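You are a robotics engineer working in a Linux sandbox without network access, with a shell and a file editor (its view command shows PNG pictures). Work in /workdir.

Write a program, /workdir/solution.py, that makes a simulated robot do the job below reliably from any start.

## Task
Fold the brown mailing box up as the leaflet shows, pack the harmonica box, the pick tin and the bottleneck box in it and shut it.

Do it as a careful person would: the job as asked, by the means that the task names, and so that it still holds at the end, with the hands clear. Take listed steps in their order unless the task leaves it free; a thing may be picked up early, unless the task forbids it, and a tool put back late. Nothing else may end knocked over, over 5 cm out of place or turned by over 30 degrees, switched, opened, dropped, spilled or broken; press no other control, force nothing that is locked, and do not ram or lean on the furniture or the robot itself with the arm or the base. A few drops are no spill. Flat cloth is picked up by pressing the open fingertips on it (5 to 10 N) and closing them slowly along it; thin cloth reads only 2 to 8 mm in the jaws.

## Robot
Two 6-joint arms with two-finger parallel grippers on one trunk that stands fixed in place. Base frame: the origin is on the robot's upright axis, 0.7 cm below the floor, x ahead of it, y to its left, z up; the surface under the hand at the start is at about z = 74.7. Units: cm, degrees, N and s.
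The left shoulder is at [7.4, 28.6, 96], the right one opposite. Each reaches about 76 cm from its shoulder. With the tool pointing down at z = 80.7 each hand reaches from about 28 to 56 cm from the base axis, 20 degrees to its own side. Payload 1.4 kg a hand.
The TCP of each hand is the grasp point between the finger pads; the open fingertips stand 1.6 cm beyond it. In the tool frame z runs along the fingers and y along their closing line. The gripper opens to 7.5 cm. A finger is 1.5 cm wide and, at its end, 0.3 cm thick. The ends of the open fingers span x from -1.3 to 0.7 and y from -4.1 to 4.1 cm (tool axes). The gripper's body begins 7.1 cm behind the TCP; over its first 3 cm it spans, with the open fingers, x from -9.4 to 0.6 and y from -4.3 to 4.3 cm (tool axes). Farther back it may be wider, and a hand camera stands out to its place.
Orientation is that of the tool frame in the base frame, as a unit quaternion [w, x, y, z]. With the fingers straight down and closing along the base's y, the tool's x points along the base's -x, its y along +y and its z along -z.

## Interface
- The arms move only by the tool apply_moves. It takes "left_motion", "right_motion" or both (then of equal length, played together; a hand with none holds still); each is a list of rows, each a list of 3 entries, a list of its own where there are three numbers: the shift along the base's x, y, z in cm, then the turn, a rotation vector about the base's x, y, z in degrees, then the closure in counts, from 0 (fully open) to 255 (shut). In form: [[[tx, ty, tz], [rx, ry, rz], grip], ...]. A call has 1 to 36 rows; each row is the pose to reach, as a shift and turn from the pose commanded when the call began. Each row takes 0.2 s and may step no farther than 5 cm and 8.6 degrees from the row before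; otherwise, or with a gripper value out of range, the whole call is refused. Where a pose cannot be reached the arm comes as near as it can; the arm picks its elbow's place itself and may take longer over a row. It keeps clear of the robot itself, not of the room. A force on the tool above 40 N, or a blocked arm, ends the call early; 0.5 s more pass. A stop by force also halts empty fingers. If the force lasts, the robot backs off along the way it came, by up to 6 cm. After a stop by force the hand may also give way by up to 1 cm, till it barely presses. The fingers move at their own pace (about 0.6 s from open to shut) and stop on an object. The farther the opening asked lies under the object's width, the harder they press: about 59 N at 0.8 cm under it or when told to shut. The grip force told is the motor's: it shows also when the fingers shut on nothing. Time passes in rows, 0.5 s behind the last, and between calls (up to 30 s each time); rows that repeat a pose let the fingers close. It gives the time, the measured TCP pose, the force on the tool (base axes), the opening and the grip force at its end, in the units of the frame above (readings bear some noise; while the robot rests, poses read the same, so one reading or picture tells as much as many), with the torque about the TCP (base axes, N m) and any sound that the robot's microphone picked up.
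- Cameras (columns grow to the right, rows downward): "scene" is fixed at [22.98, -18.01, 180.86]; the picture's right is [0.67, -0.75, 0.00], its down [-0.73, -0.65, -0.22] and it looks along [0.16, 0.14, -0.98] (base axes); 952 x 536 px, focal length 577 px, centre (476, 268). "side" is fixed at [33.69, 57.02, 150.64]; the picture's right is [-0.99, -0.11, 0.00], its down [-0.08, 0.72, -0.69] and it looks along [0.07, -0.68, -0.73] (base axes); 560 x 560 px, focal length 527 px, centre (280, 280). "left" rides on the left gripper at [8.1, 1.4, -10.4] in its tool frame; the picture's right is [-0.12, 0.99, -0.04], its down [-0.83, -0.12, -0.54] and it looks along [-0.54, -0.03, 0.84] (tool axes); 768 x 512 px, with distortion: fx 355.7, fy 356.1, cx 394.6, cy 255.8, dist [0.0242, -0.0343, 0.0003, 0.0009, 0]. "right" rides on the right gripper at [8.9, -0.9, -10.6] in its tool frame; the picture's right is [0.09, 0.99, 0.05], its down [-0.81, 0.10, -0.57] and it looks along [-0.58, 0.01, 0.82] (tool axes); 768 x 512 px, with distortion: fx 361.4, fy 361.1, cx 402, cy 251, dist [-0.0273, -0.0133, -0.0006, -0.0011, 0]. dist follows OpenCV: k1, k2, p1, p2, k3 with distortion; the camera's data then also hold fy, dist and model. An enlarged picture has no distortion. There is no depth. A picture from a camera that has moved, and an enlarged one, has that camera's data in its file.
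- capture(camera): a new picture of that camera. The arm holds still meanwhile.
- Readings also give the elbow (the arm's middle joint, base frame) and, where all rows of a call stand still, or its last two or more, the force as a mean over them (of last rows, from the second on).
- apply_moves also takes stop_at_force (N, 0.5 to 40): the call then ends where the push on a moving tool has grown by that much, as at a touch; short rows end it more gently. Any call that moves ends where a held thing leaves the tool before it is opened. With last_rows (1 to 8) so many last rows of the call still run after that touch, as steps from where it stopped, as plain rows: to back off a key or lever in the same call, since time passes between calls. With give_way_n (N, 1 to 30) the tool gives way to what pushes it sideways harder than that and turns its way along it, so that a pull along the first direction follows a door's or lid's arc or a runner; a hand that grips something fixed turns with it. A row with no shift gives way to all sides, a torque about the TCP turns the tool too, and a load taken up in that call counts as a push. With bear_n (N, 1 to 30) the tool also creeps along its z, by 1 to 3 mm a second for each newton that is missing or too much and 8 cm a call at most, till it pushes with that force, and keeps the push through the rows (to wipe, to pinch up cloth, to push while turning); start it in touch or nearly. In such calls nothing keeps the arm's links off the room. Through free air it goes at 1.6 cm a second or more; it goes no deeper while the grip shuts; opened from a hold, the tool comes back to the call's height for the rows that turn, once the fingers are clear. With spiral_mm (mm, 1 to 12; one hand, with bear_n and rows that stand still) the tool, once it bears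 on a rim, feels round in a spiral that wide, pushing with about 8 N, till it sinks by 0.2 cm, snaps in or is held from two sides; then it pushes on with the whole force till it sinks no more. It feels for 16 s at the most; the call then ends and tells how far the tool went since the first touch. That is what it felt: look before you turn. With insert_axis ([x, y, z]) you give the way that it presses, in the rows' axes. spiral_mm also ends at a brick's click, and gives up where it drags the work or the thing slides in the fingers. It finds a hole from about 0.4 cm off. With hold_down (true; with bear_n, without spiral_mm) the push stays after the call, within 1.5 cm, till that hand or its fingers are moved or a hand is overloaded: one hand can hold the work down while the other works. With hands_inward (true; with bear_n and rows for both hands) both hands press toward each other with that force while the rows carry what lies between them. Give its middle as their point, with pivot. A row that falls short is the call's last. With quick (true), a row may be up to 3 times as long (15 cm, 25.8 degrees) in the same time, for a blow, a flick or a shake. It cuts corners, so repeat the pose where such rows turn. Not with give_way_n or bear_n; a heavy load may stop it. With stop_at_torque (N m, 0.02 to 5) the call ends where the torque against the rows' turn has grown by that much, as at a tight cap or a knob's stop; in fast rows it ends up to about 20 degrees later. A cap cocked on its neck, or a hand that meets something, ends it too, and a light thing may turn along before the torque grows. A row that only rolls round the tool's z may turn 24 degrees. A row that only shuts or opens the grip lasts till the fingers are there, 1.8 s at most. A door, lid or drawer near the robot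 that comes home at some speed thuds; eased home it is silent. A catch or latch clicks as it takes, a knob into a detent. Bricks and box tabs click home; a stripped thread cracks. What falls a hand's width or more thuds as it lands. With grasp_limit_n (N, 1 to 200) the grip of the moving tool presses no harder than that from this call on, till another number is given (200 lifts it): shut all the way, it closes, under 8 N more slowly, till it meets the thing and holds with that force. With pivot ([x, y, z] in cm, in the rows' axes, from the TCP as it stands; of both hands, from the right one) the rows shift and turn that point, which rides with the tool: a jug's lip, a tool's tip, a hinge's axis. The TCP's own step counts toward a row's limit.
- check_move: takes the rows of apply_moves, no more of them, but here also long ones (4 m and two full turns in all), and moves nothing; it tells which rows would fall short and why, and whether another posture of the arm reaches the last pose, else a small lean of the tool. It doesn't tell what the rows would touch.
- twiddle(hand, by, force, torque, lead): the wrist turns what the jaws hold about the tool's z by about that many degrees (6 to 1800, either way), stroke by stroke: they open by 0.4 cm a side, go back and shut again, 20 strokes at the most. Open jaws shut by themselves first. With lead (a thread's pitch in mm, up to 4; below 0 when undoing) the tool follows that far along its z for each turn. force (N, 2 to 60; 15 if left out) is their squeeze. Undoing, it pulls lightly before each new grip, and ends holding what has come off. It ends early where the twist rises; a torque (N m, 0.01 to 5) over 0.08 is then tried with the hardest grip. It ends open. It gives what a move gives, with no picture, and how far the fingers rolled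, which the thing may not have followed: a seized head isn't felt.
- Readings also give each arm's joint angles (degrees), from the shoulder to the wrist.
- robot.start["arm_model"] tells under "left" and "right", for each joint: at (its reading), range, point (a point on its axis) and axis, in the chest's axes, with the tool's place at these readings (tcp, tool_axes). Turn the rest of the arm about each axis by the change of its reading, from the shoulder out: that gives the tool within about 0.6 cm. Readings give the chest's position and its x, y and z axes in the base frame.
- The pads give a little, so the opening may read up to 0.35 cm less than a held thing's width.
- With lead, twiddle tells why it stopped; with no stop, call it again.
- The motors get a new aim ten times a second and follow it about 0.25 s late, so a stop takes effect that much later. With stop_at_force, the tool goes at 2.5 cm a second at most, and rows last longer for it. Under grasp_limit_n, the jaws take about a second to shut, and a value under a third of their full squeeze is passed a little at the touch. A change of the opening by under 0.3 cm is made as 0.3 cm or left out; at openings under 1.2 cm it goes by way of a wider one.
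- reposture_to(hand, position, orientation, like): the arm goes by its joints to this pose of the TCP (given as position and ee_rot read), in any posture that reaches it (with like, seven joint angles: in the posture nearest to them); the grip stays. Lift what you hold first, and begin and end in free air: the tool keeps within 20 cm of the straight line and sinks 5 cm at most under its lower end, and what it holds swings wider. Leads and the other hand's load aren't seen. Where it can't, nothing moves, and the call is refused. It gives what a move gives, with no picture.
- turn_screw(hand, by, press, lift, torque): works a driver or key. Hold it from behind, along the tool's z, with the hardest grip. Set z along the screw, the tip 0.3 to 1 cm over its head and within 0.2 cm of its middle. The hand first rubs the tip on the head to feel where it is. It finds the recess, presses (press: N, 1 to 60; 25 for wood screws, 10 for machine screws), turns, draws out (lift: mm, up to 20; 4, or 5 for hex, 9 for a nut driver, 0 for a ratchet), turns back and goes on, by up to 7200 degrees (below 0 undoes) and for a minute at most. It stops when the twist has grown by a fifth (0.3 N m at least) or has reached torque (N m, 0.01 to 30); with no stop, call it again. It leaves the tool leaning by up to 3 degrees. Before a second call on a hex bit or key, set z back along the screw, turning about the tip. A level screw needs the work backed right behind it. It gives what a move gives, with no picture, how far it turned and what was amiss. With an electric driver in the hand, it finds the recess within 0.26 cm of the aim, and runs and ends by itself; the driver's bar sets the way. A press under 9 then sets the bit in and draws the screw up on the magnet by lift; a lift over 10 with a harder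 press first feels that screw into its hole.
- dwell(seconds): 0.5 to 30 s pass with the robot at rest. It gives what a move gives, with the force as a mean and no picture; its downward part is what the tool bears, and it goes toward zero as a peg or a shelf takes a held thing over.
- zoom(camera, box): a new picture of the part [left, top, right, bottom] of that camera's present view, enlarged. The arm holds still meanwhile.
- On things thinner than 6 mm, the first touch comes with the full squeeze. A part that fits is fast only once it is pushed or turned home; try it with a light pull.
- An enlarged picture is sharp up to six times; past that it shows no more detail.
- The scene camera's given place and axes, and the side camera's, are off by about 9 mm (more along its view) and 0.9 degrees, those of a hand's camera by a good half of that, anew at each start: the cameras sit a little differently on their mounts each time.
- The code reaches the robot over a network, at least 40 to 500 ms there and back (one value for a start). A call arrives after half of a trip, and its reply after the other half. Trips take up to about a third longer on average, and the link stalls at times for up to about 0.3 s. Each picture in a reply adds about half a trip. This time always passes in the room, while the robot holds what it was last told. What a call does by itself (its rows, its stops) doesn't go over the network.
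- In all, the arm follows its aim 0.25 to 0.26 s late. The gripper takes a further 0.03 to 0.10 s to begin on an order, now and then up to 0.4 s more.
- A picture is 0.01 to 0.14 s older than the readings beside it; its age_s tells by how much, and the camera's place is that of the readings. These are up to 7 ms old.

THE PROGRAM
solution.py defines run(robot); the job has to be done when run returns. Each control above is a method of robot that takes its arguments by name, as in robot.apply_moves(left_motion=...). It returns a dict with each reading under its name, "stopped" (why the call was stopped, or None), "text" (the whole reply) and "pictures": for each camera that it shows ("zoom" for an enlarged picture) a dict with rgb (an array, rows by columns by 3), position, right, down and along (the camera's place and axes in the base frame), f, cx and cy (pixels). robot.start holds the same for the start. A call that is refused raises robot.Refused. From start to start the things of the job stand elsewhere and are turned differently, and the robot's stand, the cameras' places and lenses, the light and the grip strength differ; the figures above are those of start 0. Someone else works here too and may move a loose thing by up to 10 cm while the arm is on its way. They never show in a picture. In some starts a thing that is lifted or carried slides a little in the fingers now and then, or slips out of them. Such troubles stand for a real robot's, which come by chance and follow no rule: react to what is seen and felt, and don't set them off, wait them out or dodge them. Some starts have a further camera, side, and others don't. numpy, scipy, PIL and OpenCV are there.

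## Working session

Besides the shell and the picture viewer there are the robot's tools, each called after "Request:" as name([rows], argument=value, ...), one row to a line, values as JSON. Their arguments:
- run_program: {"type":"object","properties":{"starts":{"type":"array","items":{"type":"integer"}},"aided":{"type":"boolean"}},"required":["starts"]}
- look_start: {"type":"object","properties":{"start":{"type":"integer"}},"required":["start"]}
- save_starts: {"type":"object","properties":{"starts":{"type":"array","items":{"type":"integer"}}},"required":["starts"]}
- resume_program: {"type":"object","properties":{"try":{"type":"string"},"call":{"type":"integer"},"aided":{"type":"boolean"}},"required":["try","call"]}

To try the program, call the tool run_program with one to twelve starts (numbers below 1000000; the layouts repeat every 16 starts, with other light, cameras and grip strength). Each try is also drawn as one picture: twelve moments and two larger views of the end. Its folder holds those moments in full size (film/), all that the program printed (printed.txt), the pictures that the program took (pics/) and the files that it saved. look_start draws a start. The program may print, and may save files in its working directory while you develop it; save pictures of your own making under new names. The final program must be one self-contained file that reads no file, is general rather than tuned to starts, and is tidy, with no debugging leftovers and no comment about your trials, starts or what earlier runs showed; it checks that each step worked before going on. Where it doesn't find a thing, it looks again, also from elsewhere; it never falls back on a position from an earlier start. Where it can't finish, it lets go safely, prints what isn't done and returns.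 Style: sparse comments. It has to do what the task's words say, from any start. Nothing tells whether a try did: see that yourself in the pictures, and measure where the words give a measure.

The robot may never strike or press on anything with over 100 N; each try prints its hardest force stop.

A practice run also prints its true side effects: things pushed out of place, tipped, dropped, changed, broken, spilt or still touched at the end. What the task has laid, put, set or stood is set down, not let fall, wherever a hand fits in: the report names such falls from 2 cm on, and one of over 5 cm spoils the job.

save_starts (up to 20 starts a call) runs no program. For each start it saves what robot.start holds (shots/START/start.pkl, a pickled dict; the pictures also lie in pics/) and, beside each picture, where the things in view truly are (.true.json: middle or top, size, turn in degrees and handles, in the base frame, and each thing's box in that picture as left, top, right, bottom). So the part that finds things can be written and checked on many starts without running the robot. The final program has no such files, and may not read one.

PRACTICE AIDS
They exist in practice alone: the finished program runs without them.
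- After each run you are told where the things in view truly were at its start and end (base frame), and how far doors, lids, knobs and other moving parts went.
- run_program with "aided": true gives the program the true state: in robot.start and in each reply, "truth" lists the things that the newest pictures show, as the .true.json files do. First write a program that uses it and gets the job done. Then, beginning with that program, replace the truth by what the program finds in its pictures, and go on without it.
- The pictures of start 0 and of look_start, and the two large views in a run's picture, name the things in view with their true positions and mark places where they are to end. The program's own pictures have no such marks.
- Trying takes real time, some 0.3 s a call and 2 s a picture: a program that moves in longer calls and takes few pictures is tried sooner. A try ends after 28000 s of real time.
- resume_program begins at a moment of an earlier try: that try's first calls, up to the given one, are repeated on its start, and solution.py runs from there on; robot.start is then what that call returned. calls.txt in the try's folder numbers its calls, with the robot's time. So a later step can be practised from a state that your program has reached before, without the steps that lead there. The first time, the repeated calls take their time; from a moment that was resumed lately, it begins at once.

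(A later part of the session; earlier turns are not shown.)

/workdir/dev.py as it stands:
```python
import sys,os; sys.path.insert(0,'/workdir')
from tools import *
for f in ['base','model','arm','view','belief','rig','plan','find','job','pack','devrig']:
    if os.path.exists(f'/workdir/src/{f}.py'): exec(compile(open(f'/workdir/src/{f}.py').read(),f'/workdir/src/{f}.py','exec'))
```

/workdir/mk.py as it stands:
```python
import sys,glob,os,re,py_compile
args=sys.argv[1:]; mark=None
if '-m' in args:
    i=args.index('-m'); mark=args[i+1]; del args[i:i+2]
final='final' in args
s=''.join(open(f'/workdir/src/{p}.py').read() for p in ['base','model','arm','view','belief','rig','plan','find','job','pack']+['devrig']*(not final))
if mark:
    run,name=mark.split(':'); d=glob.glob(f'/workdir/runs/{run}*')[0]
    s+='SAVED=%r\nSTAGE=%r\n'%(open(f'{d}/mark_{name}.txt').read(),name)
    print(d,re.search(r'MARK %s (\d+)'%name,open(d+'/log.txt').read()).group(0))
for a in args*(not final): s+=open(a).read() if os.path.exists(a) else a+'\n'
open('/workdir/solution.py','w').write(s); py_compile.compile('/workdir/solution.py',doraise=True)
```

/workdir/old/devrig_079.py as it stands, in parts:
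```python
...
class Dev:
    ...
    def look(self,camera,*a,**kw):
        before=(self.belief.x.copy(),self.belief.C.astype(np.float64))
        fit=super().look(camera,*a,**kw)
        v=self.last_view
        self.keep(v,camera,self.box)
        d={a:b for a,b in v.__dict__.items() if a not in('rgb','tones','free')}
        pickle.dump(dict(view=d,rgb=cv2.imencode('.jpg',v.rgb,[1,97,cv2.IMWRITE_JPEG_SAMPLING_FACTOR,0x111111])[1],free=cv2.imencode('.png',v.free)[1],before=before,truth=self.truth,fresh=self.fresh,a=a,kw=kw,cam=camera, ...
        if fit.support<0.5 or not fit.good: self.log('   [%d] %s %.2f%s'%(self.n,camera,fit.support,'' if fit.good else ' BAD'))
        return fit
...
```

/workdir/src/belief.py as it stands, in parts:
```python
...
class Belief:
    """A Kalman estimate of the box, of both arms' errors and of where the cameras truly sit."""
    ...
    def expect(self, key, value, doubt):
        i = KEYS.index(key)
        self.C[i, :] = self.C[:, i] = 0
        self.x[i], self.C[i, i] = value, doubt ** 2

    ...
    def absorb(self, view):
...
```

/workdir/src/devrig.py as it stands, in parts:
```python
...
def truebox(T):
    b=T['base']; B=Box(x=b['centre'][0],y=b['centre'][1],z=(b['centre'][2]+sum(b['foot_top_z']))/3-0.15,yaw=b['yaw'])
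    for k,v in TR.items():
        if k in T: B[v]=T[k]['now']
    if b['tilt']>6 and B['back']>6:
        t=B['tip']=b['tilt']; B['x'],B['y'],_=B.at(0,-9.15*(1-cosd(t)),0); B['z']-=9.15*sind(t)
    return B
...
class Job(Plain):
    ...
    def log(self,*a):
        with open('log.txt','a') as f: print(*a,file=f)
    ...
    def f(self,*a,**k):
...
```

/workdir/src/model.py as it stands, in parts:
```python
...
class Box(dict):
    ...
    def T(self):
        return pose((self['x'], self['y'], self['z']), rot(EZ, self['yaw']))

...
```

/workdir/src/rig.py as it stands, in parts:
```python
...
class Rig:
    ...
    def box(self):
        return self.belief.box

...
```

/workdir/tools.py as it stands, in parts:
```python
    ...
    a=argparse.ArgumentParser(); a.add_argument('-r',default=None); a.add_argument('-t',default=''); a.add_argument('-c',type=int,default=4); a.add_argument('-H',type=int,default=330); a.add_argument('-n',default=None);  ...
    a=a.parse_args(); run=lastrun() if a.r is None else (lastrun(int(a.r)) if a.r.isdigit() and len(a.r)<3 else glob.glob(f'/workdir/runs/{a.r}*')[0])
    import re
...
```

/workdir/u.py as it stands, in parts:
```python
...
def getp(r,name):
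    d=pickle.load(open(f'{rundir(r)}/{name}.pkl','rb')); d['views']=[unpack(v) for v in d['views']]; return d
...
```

```bash
cd /workdir && for k in 4 0 5 13 3; do echo == $k; grep 'roll_front' runs/081_start$k/long.txt | sed 's/roll_front: //; s/ERR([^)]*) //' | awk '/F=/{f=1} f' | head -$([ $k = 4 ] && echo 17 || echo 15) | cut -c1-130; done; grep -h 'ERR' runs/081_start{0,3,4,13}/log.txt | cut -c1-100 | awk 'NR%8==0'
```

```text
== 4
[227] S-=78 S+=78 FE-=89 FE+=89 F=87 T=6 I=5 | R[0.0 -9.1 9.5] F[-3 -5 -0] w0.0
[228] FE-=105 FE+=105 F=93 T=12 I=10 | R[-0.0 -8.3 8.9] F[-1 -3 1] w1.4
[229] FE-=108 FE+=108 T=16 I=12 | R[-0.0 -8.6 8.7] F[1 -4 4] w2.9
[230] FE+=110 T=27 | R[-0.0 -8.8 8.1] F[-0 -4 4] w4.2
[231] FE-=104 FE+=106 T=39 | R[-0.0 -9.1 7.6] F[-1 -1 5] w5.4
[232] S-=79 FE-=108 FE+=108 T=52 | R[0.1 -9.1 6.9] F[-0 1 7] w5.8
[233] S-=81 S+=81 FE-=110 FE+=109 T=59 I=16 | R[0.1 -9.1 6.4] F[-2 -1 8] w6.1
[234] S-=83 S+=83 T=62 I=19 | R[0.1 -8.6 5.9] F[-2 -2 11] w5.1
[235] S-=87 S+=87 T=71 I=23 | R[0.1 -8.1 5.4] F[-0 -0 13] w4.0
[236] FE-=95 FE+=93 I=17 | R[0.0 -7.7 5.9] F[2 2 6] w2.6
[237] S-=90 S+=90 T=93 I=21 | R[-0.0 -8.0 4.6] F[0 -1 8] w3.2
[238] FE-=92 FE+=92 F=89 T=96 | R[0.0 -7.9 4.6] F[1 1 6] w2.7
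[239] I=33 | R[0.2 -7.6 3.5] F[-0 -0 7] w3.2
[240] FE+=90 I=44 | R[0.2 -8.0 3.5] F[1 1 4] w2.5
[241] I=50 | R[0.3 -7.6 1.9] F[-3 -3 6] w3.2
[242] S-=88 T=74 I=106 | R[0.2 -8.7 1.8] F[3 3 3] w0.8
[243]  | R[0.2 -8.3 1.7] F[3 4 25] w0.8
== 0
[244] S-=79 S+=76 FE-=89 FE+=88 F=86 T=6 I=5 | L[1.5 -9.3 9.2] F[4 -2 0] w0.0
[245] FE-=106 FE+=102 F=93 T=13 I=11 | L[1.5 -7.9 8.9] F[0 -3 0] w1.4
[246] FE-=112 FE+=106 T=18 I=13 | L[1.5 -8.1 8.6] F[1 -3 3] w2.9
[247] FE-=114 T=29 | L[1.6 -8.2 8.0] F[1 -1 4] w4.3
[248] FE-=107 FE+=104 T=39 | L[1.6 -8.8 7.4] F[0 0 5] w5.4
[249] S+=78 FE+=108 T=50 | L[1.5 -8.9 6.7] F[-0 1 6] w5.9
[250] S+=80 FE-=108 FE+=109 T=52 I=21 | L[1.5 -8.8 6.1] F[0 0 10] w5.8
[251] S-=82 S+=82 T=50 I=36 | L[1.5 -8.4 5.5] F[1 -0 13] w5.1
[252] S-=85 S+=85 T=55 I=41 | L[1.5 -8.0 5.1] F[1 -1 17] w3.9
[253] I=45 | L[1.5 -7.6 5.1] F[3 -3 3] w2.7
[254] FE-=94 FE+=94 T=58 I=71 | L[1.4 -7.6 3.5] F[0 -1 6] w3.2
[255] I=84 | L[1.4 -8.1 3.5] F[-3 1 5] w2.5
[256] FE-=89 FE+=89 F=88 I=92 | L[1.3 -7.7 1.5] F[0 -1 3] w3.2
[257] F=90 T=62 I=118 | L[1.3 -8.8 1.4] F[-2 1 2] w0.8
[258]  | L[1.4 -8.7 1.5] F[-3 1 27] w0.8
== 5
[253] S-=77 S+=79 FE-=88 FE+=88 F=85 T=6 I=5 | R[-1.5 -9.4 9.4] F[-4 -7 -0] w0.0
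[254] FE-=101 FE+=103 F=93 T=12 I=10 | R[-1.5 -8.2 8.8] F[-3 -5 2] w1.4
[255] FE-=106 FE+=109 T=15 I=13 | R[-1.5 -8.5 8.6] F[-1 -4 4] w2.9
[256] FE+=111 T=23 | R[-1.6 -8.7 8.1] F[-1 -3 4] w4.2
[257] FE-=105 FE+=108 T=30 | R[-1.6 -9.4 7.5] F[-2 -2 6] w5.4
[258] T=43 | R[-1.5 -9.5 6.8] F[1 -0 6] w5.8
[259] S-=79 FE-=109 T=53 | R[-1.6 -9.2 6.2] F[-3 -5 10] w5.8
[260] S-=82 S+=82 FE-=110 FE+=110 T=61 I=15 | R[-1.6 -8.8 5.7] F[-1 -1 10] w5.1
[261] S-=83 S+=84 T=66 | R[-1.5 -8.3 5.4] F[-1 -2 12] w3.9
[262] FE-=98 FE+=98 F=90 T=62 I=10 | R[-1.6 -7.9 6.0] F[-3 -4 6] w2.6
[263] I=28 | R[-1.6 -7.9 5.2] F[-2 -5 10] w3.2
[264] FE-=96 FE+=96 F=89 T=66 I=26 | R[-1.6 -7.8 5.4] F[1 2 5] w2.6
[265] FE-=98 I=30 | R[-1.6 -7.9 5.0] F[-1 -3 11] w3.2
[266] FE-=96 FE+=95 T=67 I=28 | R[-1.6 -7.8 5.2] F[2 2 6] w2.6
[267] FE+=97 I=34 | R[-1.6 -7.8 4.8] F[-1 -3 10] w3.2
== 13
[219] S-=78 S+=77 FE-=89 FE+=89 F=87 T=6 I=5 | L[-0.2 -9.2 9.4] F[4 -5 -1] w0.0
[220] FE-=105 FE+=104 F=93 T=13 I=10 | L[-0.2 -8.1 9.0] F[4 -6 1] w1.4
[221] FE-=108 FE+=108 T=19 I=13 | L[-0.2 -8.2 8.6] F[1 -4 3] w2.9
[222] T=32 | L[-0.1 -8.2 8.0] F[0 -2 4] w4.2
[223] FE-=104 FE+=104 T=43 | L[-0.2 -8.7 7.5] F[-1 -0 5] w5.4
[224] S-=80 S+=80 FE-=107 FE+=107 T=53 | L[-0.2 -8.6 6.9] F[-2 2 7] w5.8
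[225] S-=81 S+=81 I=24 | L[-0.2 -8.5 6.1] F[1 0 11] w5.8
[226] T=48 I=42 | L[-0.3 -8.2 5.6] F[1 1 13] w5.1
[227] S-=84 S+=84 I=47 | L[-0.3 -7.7 5.3] F[5 -3 17] w3.9
[228] FE-=94 FE+=94 | L[-0.2 -7.7 5.6] F[2 -1 6] w2.6
[229] T=53 I=68 | L[-0.2 -7.7 4.5] F[-0 -1 8] w3.2
[230] I=72 | L[-0.3 -7.9 4.5] F[-2 2 5] w2.7
[231] I=86 | L[-0.4 -7.5 3.0] F[0 -0 5] w3.2
[233] FE-=91 FE+=91 I=98 | L[-0.4 -7.9 2.9] F[-3 1 4] w2.5
[233]  | L[-0.4 -7.9 2.9] F[-3 1 4] w2.5
== 3
[277] S-=78 S+=76 FE-=88 FE+=88 F=86 T=6 I=6 | L[0.1 -9.2 9.1] F[-1 -2 -1] w0.0
[278] FE-=104 FE+=101 F=93 T=11 I=9 | L[0.2 -8.3 8.9] F[0 -2 1] w1.4
[279] FE-=110 FE+=107 T=17 I=13 | L[0.2 -8.3 8.6] F[5 -4 4] w2.9
[280] FE-=112 T=28 | L[0.2 -8.3 8.2] F[1 -2 6] w4.2
[281] FE-=106 FE+=105 T=40 | L[0.2 -8.9 7.5] F[-0 -1 6] w5.4
[282] S+=79 FE+=108 T=52 I=15 | L[0.1 -9.0 6.7] F[1 1 8] w5.8
[283] T=50 I=28 | L[0.2 -8.7 6.2] F[2 -0 15] w5.8
[284] T=42 I=46 | L[0.2 -8.4 5.7] F[3 -1 18] w5.1
[285] I=51 | L[0.1 -7.9 5.4] F[6 -2 24] w3.9
[286]  | L[0.1 -7.5 5.6] F[2 -1 6] w2.7
[287]  | L[0.1 -7.7 5.4] F[7 -3 23] w3.2
[288]  | L[0.1 -7.7 5.5] F[-1 2 5] w2.7
[289]  | L[0.1 -7.7 5.3] F[6 -3 26] w3.2
[290]  | L[0.1 -7.6 5.4] F[-2 0 7] w2.8
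[291]  | L[0.1 -7.7 5.2] F[5 -2 23] w3.2
[317] roll_front: box 34.1 10.2 178 tilt5 ERR(+0.8 +0.3 -2.9 -0) FE-=78(83) FE+=77(90) F=33(51) T=18
[395] roll_front: box 36.1 6.0 169 ERR(+2.7 -4.6 -0.1 +4) S-=77(85) S+=64(82) FE-=78(87) FE+=68(85) 
[155] fold_ear FE+: ERR(-1.0 -0.2 +0.3 -0) FE+=78
[292] raise_back: ERR(-1.2 -0.2 +0.1 -0) FE+=90(84) B=37
[391] stand_up W+: ERR(-1.1 -0.2 +0.2 -0) FE+=90(82) W+=64
[492] pack bott: ERR(-1.2 -0.2 +0.2 -0) W+=97(87)
[154] fold_ear FE-: ERR(+0.1 +0.6 +0.3 +1) FE-=78
```

```bash
cd /workdir && cat > lg <<'E'
#!/bin/bash
cd /workdir; if [ -n "$1" ]; then d=$(ls -d runs/$1 runs/$1* 2>/dev/null | head -1); else d=$(ls -dt runs/* | head -1); fi; echo $d; sed -n "/${3:-.}/,\$p" $d/log.txt | sed -E 's/ [FB]E[+-]=(-[0-9]+\(-?[0-9]\)|(89|90)\((7[6-9]|8[0-9])\))//g; s/ERR\((([+-]0\.[0-9]|[+-]1\.[0-3]) ){2}[+-]0\.[0-6] [+-][0-2]\) ?//; s/break_crease/bc/; s/fold_ear //' | grep -v '^MARK\|: *$' | cut -c1-${2:-150}
E
./lg 081_start1 | head -30; ./lg 081_start9;  ./lg 081_start3 | head -24; ./lg 081_start14 150 'MARK fold_front'
```

```text
runs/081_start1
cameras scene side
   [31] survey ['scene', 'side'] 0.49
   [33] spot pick sc+si [57.  -3.7 74.6] err [-0.8 -0.2  0.5]  
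   [35] spot harm sc+si [59.6  6.8 74.6] err [-0.4 -0.2  0.5] -2 
   [37] spot bott sc+si [51.3 -9.3 74.6] err [-0.9  0.   0.5] +0 
[51] bc S-: box 26.3 15.4 173 S-=14
[68] stand_up S-: S-=65
[80] carry 38,6,163: box 38.1 5.8 164 
[95] overbend S-: S-=82
[108] bc S+: S+=12
   [154] stand_up S+ ['scene', 'side', 'left'] 0.00
[154] stand_up S+: box 41.1 3.1 156 ERR(-3.4 +2.5 +0.5 +6) S+=13(54)
   [156] overbend S+ ['left'] 0.00
[160] overbend S+: S+=13(74)
   MISHAP overbend S+ the box has moved
[164] overbend S+: S+=13(78)
[181] FE+: S+=13(78) FE+=0(85)
   [185] carry 38,6,157 ['right'] 0.49
[195] carry 38,6,157: S+=13(79) FE+=0(84)
   [197] carry 38,6,157 ['right'] 0.48
[208] carry 38,6,157: S+=13(79) FE+=0(84)
   [210] carry 38,6,157 ['right'] 0.48
[221] carry 38,6,157: S+=13(79) FE+=0(84)
   set FE- 0.00 None
TROUBLE FE- Trouble('no hand reaches')
runs/081_start9
cameras scene
   [29] spot pick sc [67.9  7.7 76.3] err [-0.   0.2  0.5]  
   [30] spot harm sc [67.7 13.8 76.3] err [-0.   0.2  0.5] +1 
   [31] spot bott sc [65.2 -0.4 76.3] err [-0.   0.2  0.5] +1 
[43] bc S-: box 39.7 15.0 -166 S-=17
[58] stand_up S-: S-=65
[72] overbend S-: S-=84
[83] carry 42,9,-166: box 42.0 9.5 -166 
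[95] bc S+: S+=17
[108] stand_up S+: S+=65
[121] overbend S+: S+=82
   set FE+ 0.50 left
   [124] FE+ ['left'] 0.38
[140] FE+: FE+=78
   [142] FE- ['left'] 0.50
[153] FE-: FE-=78
[169] BE+: BE+=89
[182] carry 40,3,-185: box 40.3 3.4 176 
   set BE- 0.44 right
[198] BE-: BE-=91
[214] lift_front: S-=81 F=23
   [216] roll_front ['left'] 0.45
   !! [241] roll_front heard: click, click
[248] roll_front: S-=89 S+=89 FE+=90 F=90 T=80 I=99
   [253] lift_back ['left'] 0.00
[265] lift_back: B=21
[276] raise_back: B=37
[281] lay_lid: box 40.5 3.1 176 tilt47 B=47
[286] carry 40,6,-174: box 39.7 4.2 -177 tilt45 B=45
[290] carry 40,6,-177: box 39.8 3.9 -178 tilt42 B=42
[294] carry 40,6,-179: box 40.1 3.8 180 tilt39 B=39
   set bc FL 0.00 None
TROUBLE bc FL Trouble('no hand reaches')
runs/081_start3
cameras scene side
   [11] survey ['right'] 0.00
[15] survey: box 27.4 21.3 -179 
   [37] spot pick sc+si [50.6  0.1 74.3] err [-0.2 -0.3  0.1]  
   [39] spot harm sc+si [50.2 -8.2 74.3] err [-0.2 -0.1  0.1] +2 
   [41] spot bott sc+si [52.2  7.6 74.3] err [-0.2 -0.3  0.1] +0 
[79] bc S-: S-=17
[94] stand_up S-: S-=65
   set overbend S- 0.26 left
[107] overbend S-: S-=83
[119] carry 38,9,-201: box 37.1 10.6 161 
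[132] bc S+: S+=17
[146] stand_up S+: S+=64
[160] overbend S+: S+=79
[178] FE+: FE+=78
[192] FE-: FE-=78
[205] carry 42,33,-209: box 42.5 32.9 151 
[221] BE+: BE+=90
   set BE- 0.33 left
[240] BE-: BE-=90
[258] lift_front: S-=80 F=24
[270] carry 34,9,-190: box 34.6 9.6 170 S-=84 F=21
[319] roll_front: S+=81 FE-=84 FE+=83 F=61 T=33 I=74
runs/081_start14
   [255] lift_back ['left'] 0.00
[268] lift_back: B=21
[272] carry 40,6,183: box 40.9 5.5 -178 tilt2 
[283] raise_back: B=37
[288] lay_lid: box 40.9 5.3 -179 tilt47 B=47
[300] bc FL: FL=19
[314] stand_up FL: FL=55
[325] bc W-: W-=17
[338] stand_up W-: W-=64
[352] overbend W-: W-=96
   set bc W+ 0.33 right
[363] bc W+: W+=14
[378] stand_up W+: W+=64
[392] overbend W+: W+=86
[409] lay_lid: box 40.6 5.3 -180 tilt1 L=-3 W+=85
   [418] spot harm sc [59.9 -1.  75. ] err [-0.8 -0.1  0.2] -2 
   [419] spot pick sc [63.1 -6.8 75. ] err [-0.9 -0.1  0.2]  
   [420] spot bott sc [ 69.5 -10.8  75. ] err [-0.8  0.   0.2] -1 
   [423] spot harm ri+sc [59.8 -1.2 75. ] err [-0.9 -0.3  0.2] -2 
[433] pack harm: B=11
   [444] spot harm sc+ri [40.1  0.8 74.4] err [-0.3  0.   0.2] +0 
   [447] spot pick ri+sc [62.6 -7.  75. ] err [-1.4 -0.3  0.2]  
   [468] spot pick sc+ri LOST
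   [472] spot pick sc+le [36.2  7.3 74.4] err [-0.7 -0.2  0.2]  
   [476] spot bott ri+sc [ 69.3 -11.3  75. ] err [-1.  -0.5  0.2] -1 
   [483] spot bott sc+ri [ 66.2 -11.7  75. ] err [-1.  -0.5  0.2] -1 TILT90
   [486] spot bott ri+sc [ 66.1 -11.5  75. ] err [-1.1 -0.3  0.2] -1 TILT90
   [493] spot bott sc+ri [ 63.5 -11.9  75. ] err [-1.  -0.2  0.2] -3 TILT180
   [496] spot bott ri+sc [ 63.6 -11.8  75. ] err [-0.9 -0.1  0.2] +2 TILT180
   [502] spot bott sc+ri [ 59.7 -13.3  74.1] err [-1.1  0.1  0.2] -2 TILT90
   [505] spot bott ri+sc [ 59.6 -13.   74.1] err [-1.2  0.4  0.2] +0 TILT90
   [526] spot bott sc+ri [43.7  8.  74.4] err [-0.4 -0.1  0.2] +0 TILT90
   [531] shut ['right'] 0.50
[556] shut: BE+=90 B=88(41) L=94(32) W+=88 FL=85(67)
   [559] shut ['left'] 0.00
   [560] shut ['right'] 0.35
   [563] shut ['scene', 'right'] 0.41
[563] shut: L=94(31) W+=88(83) FL=85(64)
```

```bash
cd /workdir && cat > ll <<'E'
#!/bin/bash
cd /workdir; d=$(ls -d runs/$1 runs/$1* 2>/dev/null | head -1); awk -F'[][]' -v a=$2 -v b=$3 '$2>=a && $2<=b' $d/long.txt | sed -E 's/\] [a-z_]+( [^:]*)?: /] /; s/ERR\([^)]*\) //' | cut -c1-${4:-140}
E
chmod +x ll; ./ll 081_start1 100 154 | uniq -f1 | head -24; sed -n '108,154p' runs/081_start1/calls.txt | awk '{printf "%s:%s ",$2,substr($4,1,3)}'; echo; sed -n '42,79p' runs/081_start3/calls.txt | awk '{printf "%s:%s ",$2,substr($4,1,3)}'; python3 tools.py -r 081_start1 -n '105<n<161' -c 5 -H 300
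```

```text
[100]  | R[11.2 0.3 0.0] F[-0 -1 24] w7.5
[101]  | R[11.4 0.5 -0.1] F[0 -2 25] w6.0
[102] S+=36 | R[11.0 0.4 1.6] F[3 1 24] w4.7
[103] S+=12 | R[11.8 0.3 2.6] F[2 0 2] w7.4
[104]  | R[10.2 0.8 2.8] F[3 3 -0] w7.5
[109] 
[110]  | L[10.8 -4.0 4.1] F[-1 -1 2] w7.0
[112]  | L[11.0 -3.9 3.8] F[0 -0 1] w7.0
[113] S+=8 | L[11.8 -4.3 0.1] F[-0 -1 10] w5.0
[114] S+=11 | L[10.7 -4.6 0.9] F[2 -0 0] w0.0
[115]  | L[9.3 -4.3 1.6] F[-0 0 -2] w0.0
[116]  | L[7.5 -4.1 0.7] F[3 -0 1] w0.0
[117]  | L[9.3 -4.2 1.2] F[-2 -0 -3] w0.0
[118]  | L[9.9 -4.2 1.3] F[-1 0 -1] w3.9
[119]  | L[9.7 -4.0 1.5] F[1 -1 -1] w3.9
[120]  | L[9.7 -4.0 5.0] F[-1 -0 -2] w3.9
[125]  | L[11.4 -4.0 3.9] F[-1 1 -0] w7.0
[127]  | L[11.2 -3.9 3.9] F[1 -0 -0] w7.0
[128]  | L[11.7 -4.4 0.0] F[-1 1 11] w5.1
[129]  | L[10.8 -4.4 0.9] F[2 0 0] w0.0
[130]  | L[9.3 -4.3 1.6] F[0 0 -1] w0.0
[131]  | L[7.4 -4.1 0.9] F[4 -0 1] w0.0
[132]  | L[9.2 -4.2 1.2] F[-4 1 -2] w0.0
[133]  | L[10.1 -4.2 1.1] F[-1 -1 -1] w3.9
165.3:cap 172.5:app 176.4:app 176.5:cap 177.4:app 179.0:app 182.5:app 184.3:app 186.7:app 188.6:app 189.9:app 190.7:app 191.7:app 191.8:cap 192.1:zoo 192.3:zoo 192.4:cap 195.7:app 195.8:cap 196.7:app 198.3:app 201.8:app 203.6:app 206.0:app 207.8:app 209.2:app 210.0:app 211.0:app 211.1:cap 211.4:zoo 211.6:zoo 211.7:cap 215.0:app 215.1:cap 216.0:app 218.2:app 221.6:app 223.4:app 225.8:app 227.6:app 228.9:app 229.8:app 230.8:app 230.9:cap 231.2:zoo 231.4:zoo 231.5:cap 
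62.4:dwe 67.4:app 67.6:cap 68.8:app 71.5:app 72.7:app 75.4:app 77.6:app 78.5:app 78.8:cap 79.3:zoo 79.6:zoo 80.0:cap 84.0:app 84.2:cap 85.3:app 86.2:app 88.8:app 90.1:app 92.8:app 95.0:app 96.0:app 96.2:cap 96.8:zoo 97.1:zoo 97.6:cap 101.7:app 102.0:cap 103.0:app 105.6:app 106.8:app 109.9:app 112.0:app 113.0:app 113.2:cap 113.7:zoo 114.0:zoo 114.4:cap /workdir/runs/081_start13 12
```

View /workdir/tmp/v.png

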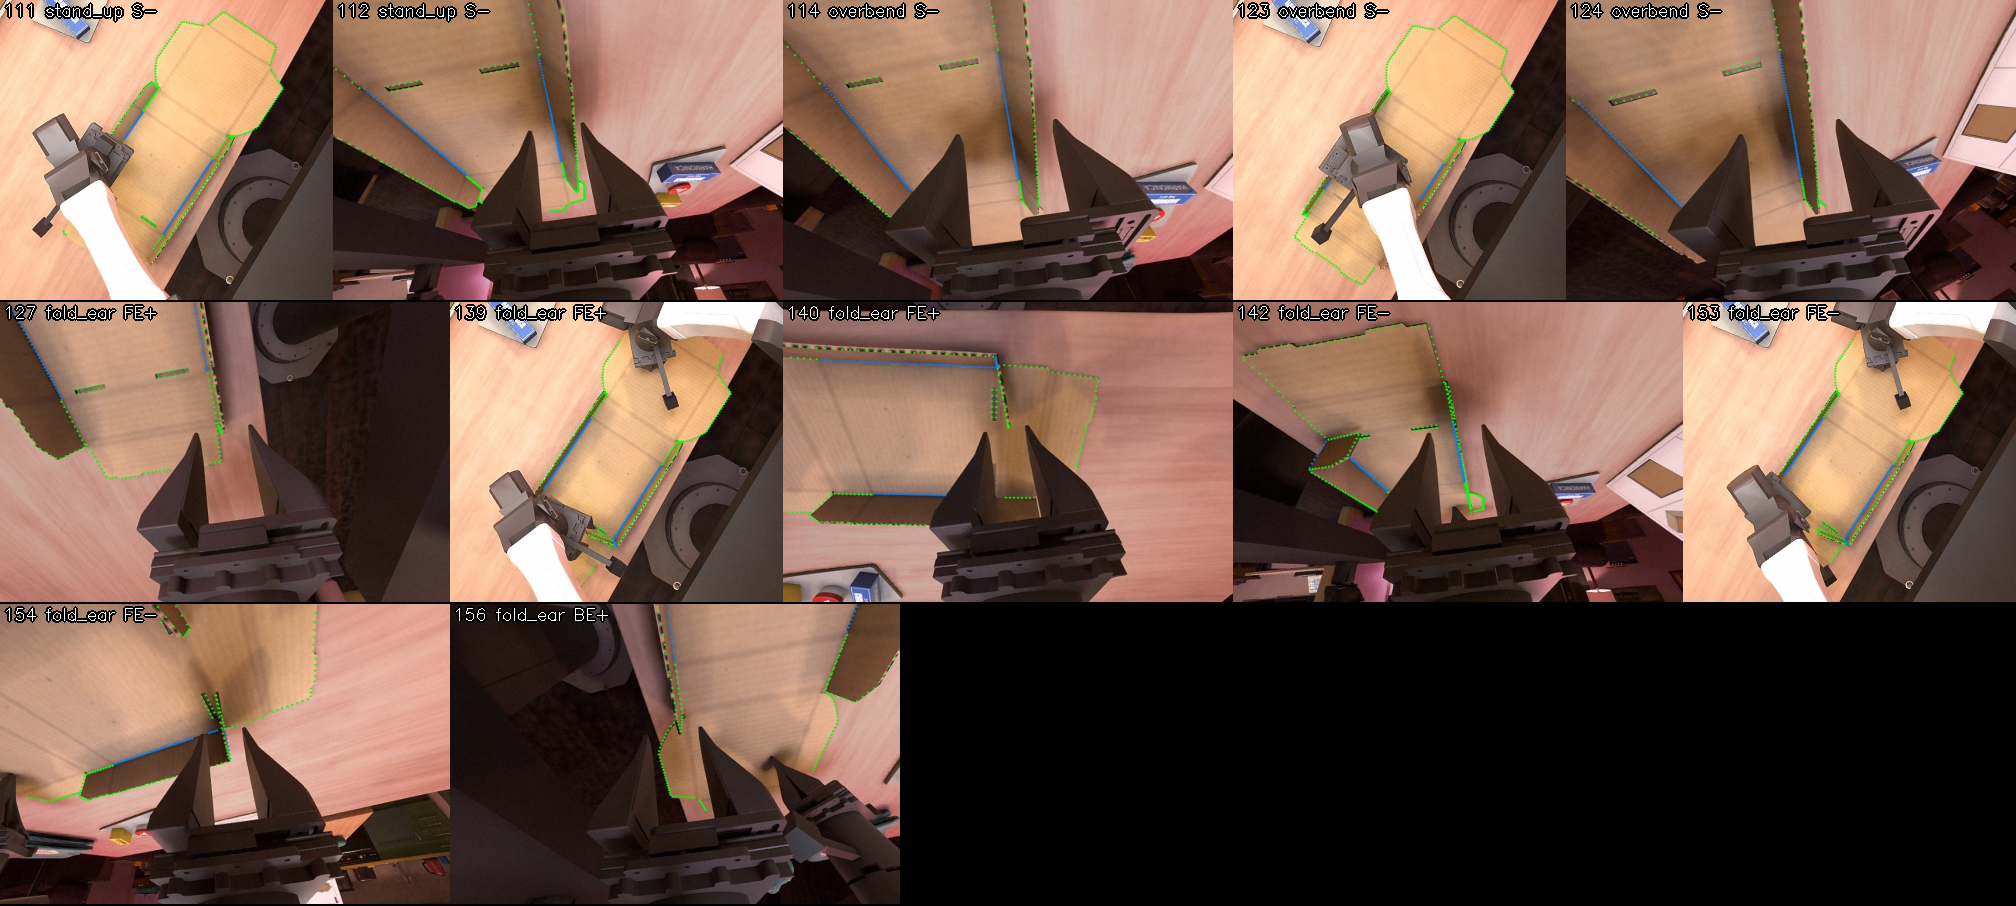

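```bash
cd /workdir && sed -i "s|glob.glob(f'/workdir/runs/{a.r}\*')\[0\]|sorted(glob.glob(f'/workdir/runs/{a.r}*'))[0]|" tools.py && sed -i "s|d=glob.glob(f'/workdir/runs/{run}\*')\[0\]|d=sorted(glob.glob(f'/workdir/runs/{run}*'))[0]|" mk.py && sed -i "s/grep -v '^MARK\\\\|: \*\$'/grep -v '^MARK'/" lg && sed -n '/^\[108\]/,/^\[160\]/p' runs/081_start1/log.txt | cut -c1-120; grep '^\[11[3-6]\]' runs/081_start1/long.txt; ./ll 081_start3 45 75 | grep -v '0\] \|w7.[345]'; python3 tools.py -r 081_start1 -n 'n in (111,122,123,124,137,139,141,152,153,154)' -c 5 -H 300
```

```text
[108] break_crease S+: ERR(-0.6 +0.5 +0.4 +0) S+=12
[124] stand_up S+: ERR(-0.7 +0.5 +0.5 +0) 
[139] stand_up S+: ERR(-0.7 +0.6 +0.5 +0) 
   [154] stand_up S+ ['scene', 'side', 'left'] 0.00
[154] stand_up S+: box 41.1 3.1 156 ERR(-3.4 +2.5 +0.5 +6) S+=13(54)
   [156] overbend S+ ['left'] 0.00
[160] overbend S+: ERR(-0.6 +0.6 +0.5 +1) S+=13(74)
[113] stand_up S+: ERR(-0.7 +0.5 +0.5 +0) S+=8 | L[11.8 -4.3 0.1] F[-0 -1 10] w5.0
[114] stand_up S+: ERR(-1.1 +0.9 +0.5 +1) S+=11 | L[10.7 -4.6 0.9] F[2 -0 0] w0.0
[115] stand_up S+: ERR(-1.1 +0.9 +0.5 +1)  | L[9.3 -4.3 1.6] F[-0 0 -2] w0.0
[116] stand_up S+: ERR(-1.1 +0.9 +0.5 +1)  | L[7.5 -4.1 0.7] F[3 -0 1] w0.0
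[48]  | L[-9.6 0.6 1.3] F[-1 -1 22] w4.1
[61]  | L[-9.7 0.5 1.3] F[0 -1 24] w4.0
[72]  | L[-11.2 4.0 0.1] F[4 0 24] w6.5
[73] S-=17 | L[-10.2 4.4 1.5] F[-4 -1 19] w4.3
/workdir/runs/081_start1 10
```

View /workdir/tmp/v.png

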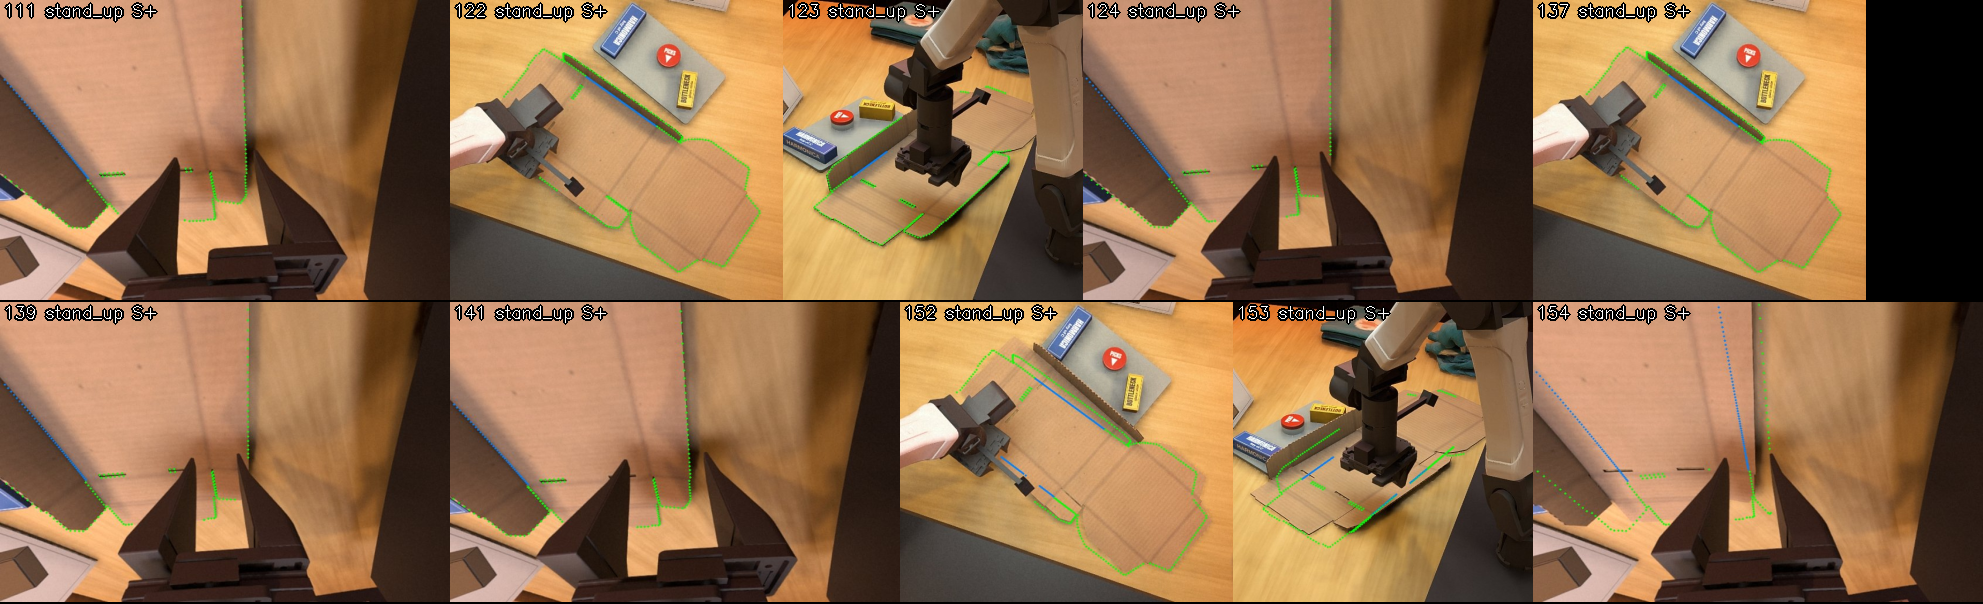

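```bash
cd /workdir && for d in runs/080_start7 runs/081*; do echo -n "$d: "; grep 'break_crease' $d/long.txt | sed -E 's/ERR\([^)]*\) //' | awk '{n=split($0,a,"|"); for(i=2;i<=n;i++){ if (match(a[i],/ (1[5-9]|2[0-9]|3[0-9])\] w[0-9.]+/)) {w=substr(a[i],RSTART+6,3); ang=""; if (match(a[1],/(S.|W.|FL)=[0-9]+/)) ang="("substr(a[1],RSTART,RLENGTH)")"; printf "%s%s ",w,ang; c++; if(c%3==0) printf "| "}}}'; echo; done; cat > tmp/t7.py <<'E'
from u import *
d=getp(sys.argv[1],'f%04d'%int(sys.argv[2])); T=truebox(d['truth']); print({k:round(v,1) for k,v in T.items() if abs(v)>3})
for odds,guess in d['a'][0] if d['a'] else [(0,{})]:
    b=Belief(); b.x[:],b.C=d['before'][0].copy(),d['before'][1].copy()
    for k,(v,s) in guess.items(): b.expect(k,v,s)
    fits=[b.absorb(v) for v in d['views']]
    print(odds,{k:round(v[0],1) for k,v in guess.items()},[(round(f.score),round(f.support,2),f.good) for f in fits],{k:round(b.box[k],1) for k in guess})
E
cp tmp/t7.py refit.py; ./py refit.py 081_start1 154 | sed 's/np.float64//g; s/np.//g'; ./py refit.py 081_start14 556 | sed 's/np.float64//g; s/np.//g'
```

```text
runs/080_start7: 7.3 6.1 4.2(S-=12) | 7.5 6.6 4.2(S+=14) | 6.5 5.8 4.0(FL=41) | 6.4 5.4 3.2 | 6.4 5.3 3.9(W+=40) | 6.4 5.1 3.9(W-=38) | 
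runs/081_start0: 7.2 6.0 4.0(S-=15) | 7.5 6.4 4.1(S+=17) | 
runs/081_start1: 7.3 6.3 4.9(S-=37) | 7.5 6.0 4.7(S+=36) | 
runs/081_start13: 7.3 6.1 4.2(S+=15) | 7.5 6.1 4.4(S-=16) | 
runs/081_start14: 7.3 5.6 4.2(S-=14) | 7.5 6.0 4.1(S+=13) | 6.5 5.9 4.4(FL=42) | 6.3 5.4 6.5 | 5.7 3.9(W+=36) 
runs/081_start3: 7.3 6.2 4.1 | 7.5 6.2 4.0 | 7.5 6.5 4.3(S-=17) | 7.3 6.5 5.1(S+=41) | 
runs/081_start4: 7.3 6.0 4.7(S-=36) | 7.2 6.2 4.1(S+=16) | 6.5 5.6 4.0(FL=40) | 6.4 5.3 4.0(W-=38) | 6.4 5.3 3.9(W+=37) | 
runs/081_start5: 7.3 6.2 4.3(S-=17) | 7.5 6.2 4.6(S+=37) | 
runs/081_start9: 7.3 6.5 4.5(S-=17) | 7.3 6.3 5.7(S+=42) | 
{'x': 41.1, 'y': 3.1, 'z': 73.2, 'yaw': 156.0, 'side+': 12.7, 'side-': 81.5}
0 {'side+': (73.8)} [(49, 0.15, False), (40, 0.21, False), (38, 0.22, False)] {'side+': (73.8)}
-3 {'side+': (54.0)} [(59, 0.23, False), (59, 0.24, False), (28, 0.23, False)] {'side+': (54.0)}
-3 {'side+': (31.0)} [(67, 0.27, False), (45, 0.17, False), (16, 0.07, False)] {'side+': (31.0)}
-2 {'side+': (7.9)} [(41, 0.11, False), (33, 0.16, False), (14, 0.08, False)] {'side+': (7.9)}
-6 {'side+': (73.8), 'x': (42.5), 'y': (-0.0), 'yaw': (153.2)} [(46, 0.13, False), (29, 0.16, False), (14, 0.11, False)] {'side+': (73.8), 'x': (42.5), 'y': (-0.0), 'yaw': (153.2)}
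-6 {'side+': (73.8), 'x': (24.9), 'y': (10.0), 'yaw': (180.2)} [(82, 0.34, False), (45, 0.28, False), (20, 0.13, False)] {'side+': (73.8), 'x': (24.9), 'y': (10.0), 'yaw': (180.2)}
-9 {'side+': (54.0), 'x': (42.5), 'y': (-0.0), 'yaw': (153.2)} [(48, 0.14, False), (30, 0.17, False), (11, 0.09, False)] {'side+': (54.0), 'x': (42.5), 'y': (-0.0), 'yaw': (153.2)}
-9 {'side+': (54.0), 'x': (24.9), 'y': (10.0), 'yaw': (180.2)} [(60, 0.23, False), (28, 0.12, False), (23, 0.13, False)] {'side+': (54.0), 'x': (24.9), 'y': (10.0), 'yaw': (180.2)}
-9 {'side+': (31.0), 'x': (42.5), 'y': (-0.0), 'yaw': (153.2)} [(44, 0.12, False), (35, 0.19, False), (18, 0.13, False)] {'side+': (31.0), 'x': (42.5), 'y': (-0.0), 'yaw': (153.2)}
-9 {'side+': (31.0), 'x': (24.9), 'y': (10.0), 'yaw': (180.2)} [(47, 0.14, False), (20, 0.15, False), (22, 0.13, False)] {'side+': (31.0), 'x': (24.9), 'y': (10.0), 'yaw': (180.2)}
-8 {'side+': (7.9), 'x': (42.5), 'y': (-0.0), 'yaw': (153.2)} [(50, 0.12, False), (36, 0.18, False), (14, 0.1, False)] {'side+': (7.9), 'x': (42.5), 'y': (-0.0), 'yaw': (153.2)}
-8 {'side+': (7.9), 'x': (24.9), 'y': (10.0), 'yaw': (180.2)} [(39, 0.12, False), (18, 0.11, False), (23, 0.14, False)] {'side+': (7.9), 'x': (24.9), 'y': (10.0), 'yaw': (180.2)}
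{'x': 40.5, 'y': 4.5, 'z': 73.9, 'yaw': 179.0, 'front': 89.6, 'top': 78.7, 'inner': 100.4, 'back': 87.7, 'lid': 94.5, 'flap': 85.2, 'side+': 89.1, 'front ear+': 89.6, 'back ear+': 89.6, 'wing+': 88.0, 'side-': 88.7, 'front ear-': 89.6, 'back ear-': 89.8, 'wing-': 94.8}
0 {'back': (90.0), 'lid': (90.0), 'flap': (88.0)} [(108, 0.78, True_), (39, 0.45, False_)] {'back': (87.6), 'lid': (87.9), 'flap': (88.0)}
-3 {'back': (66.2), 'lid': (62.2), 'flap': (78.1)} [(84, 0.61, True_), (24, 0.15, False)] {'back': (70.9), 'lid': (66.2), 'flap': (81.3)}
-3 {'back': (38.4), 'lid': (29.7), 'flap': (66.5)} [(85, 0.6, True_), (79, 0.35, True_)] {'back': (46.1), 'lid': (33.3), 'flap': (67.0)}
-2 {'back': (10.6), 'lid': (-2.8), 'flap': (54.9)} [(92, 0.48, True_), (68, 0.28, False)] {'back': (20.7), 'lid': (2.9), 'flap': (49.8)}
-6 {'back': (90.0), 'lid': (90.0), 'flap': (88.0), 'x': (31.9), 'y': (11.7), 'yaw': (183.1)} [(58, 0.55, True_), (9, 0.16, False)] {'back': (86.4), 'lid': (87.1), 'flap': (88.0), 'x': (30.6), 'y': (11.6), 'yaw': (185.3)}
-6 {'back': (90.0), 'lid': (90.0), 'flap': (88.0), 'x': (42.3), 'y': (2.1), 'yaw': (177.1)} [(72, 0.74, True_), (49, 0.63, True_)] {'back': (88.3), 'lid': (94.2), 'flap': (88.0), 'x': (39.8), 'y': (0.8), 'yaw': (179.1)}
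-9 {'back': (66.2), 'lid': (62.2), 'flap': (78.1), 'x': (31.9), 'y': (11.7), 'yaw': (183.1)} [(54, 0.27, False), (8, 0.18, False)] {'back': (66.2), 'lid': (62.2), 'flap': (78.1), 'x': (31.9), 'y': (11.7), 'yaw': (183.1)}
-9 {'back': (66.2), 'lid': (62.2), 'flap': (78.1), 'x': (42.3), 'y': (2.1), 'yaw': (177.1)} [(61, 0.52, True_), (11, 0.26, False)] {'back': (66.3), 'lid': (62.9), 'flap': (76.8), 'x': (39.8), 'y': (1.0), 'yaw': (179.2)}
-9 {'back': (38.4), 'lid': (29.7), 'flap': (66.5), 'x': (31.9), 'y': (11.7), 'yaw': (183.1)} [(62, 0.27, False), (2, 0.0, False)] {'back': (38.4), 'lid': (29.7), 'flap': (66.5), 'x': (31.9), 'y': (11.7), 'yaw': (183.1)}
-9 {'back': (38.4), 'lid': (29.7), 'flap': (66.5), 'x': (42.3), 'y': (2.1), 'yaw': (177.1)} [(63, 0.71, True_), (52, 0.24, False)] {'back': (39.6), 'lid': (29.9), 'flap': (66.5), 'x': (39.8), 'y': (1.0), 'yaw': (179.2)}
-8 {'back': (10.6), 'lid': (-2.8), 'flap': (54.9), 'x': (31.9), 'y': (11.7), 'yaw': (183.1)} [(71, 0.35, True_), (19, 0.12, False)] {'back': (8.1), 'lid': (-1.6), 'flap': (54.9), 'x': (30.4), 'y': (12.0), 'yaw': (185.0)}
-8 {'back': (10.6), 'lid': (-2.8), 'flap': (54.9), 'x': (42.3), 'y': (2.1), 'yaw': (177.1)} [(91, 0.46, True_), (69, 0.28, False)] {'back': (15.5), 'lid': (1.0), 'flap': (56.7), 'x': (39.8), 'y': (3.5), 'yaw': (179.2)}
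```

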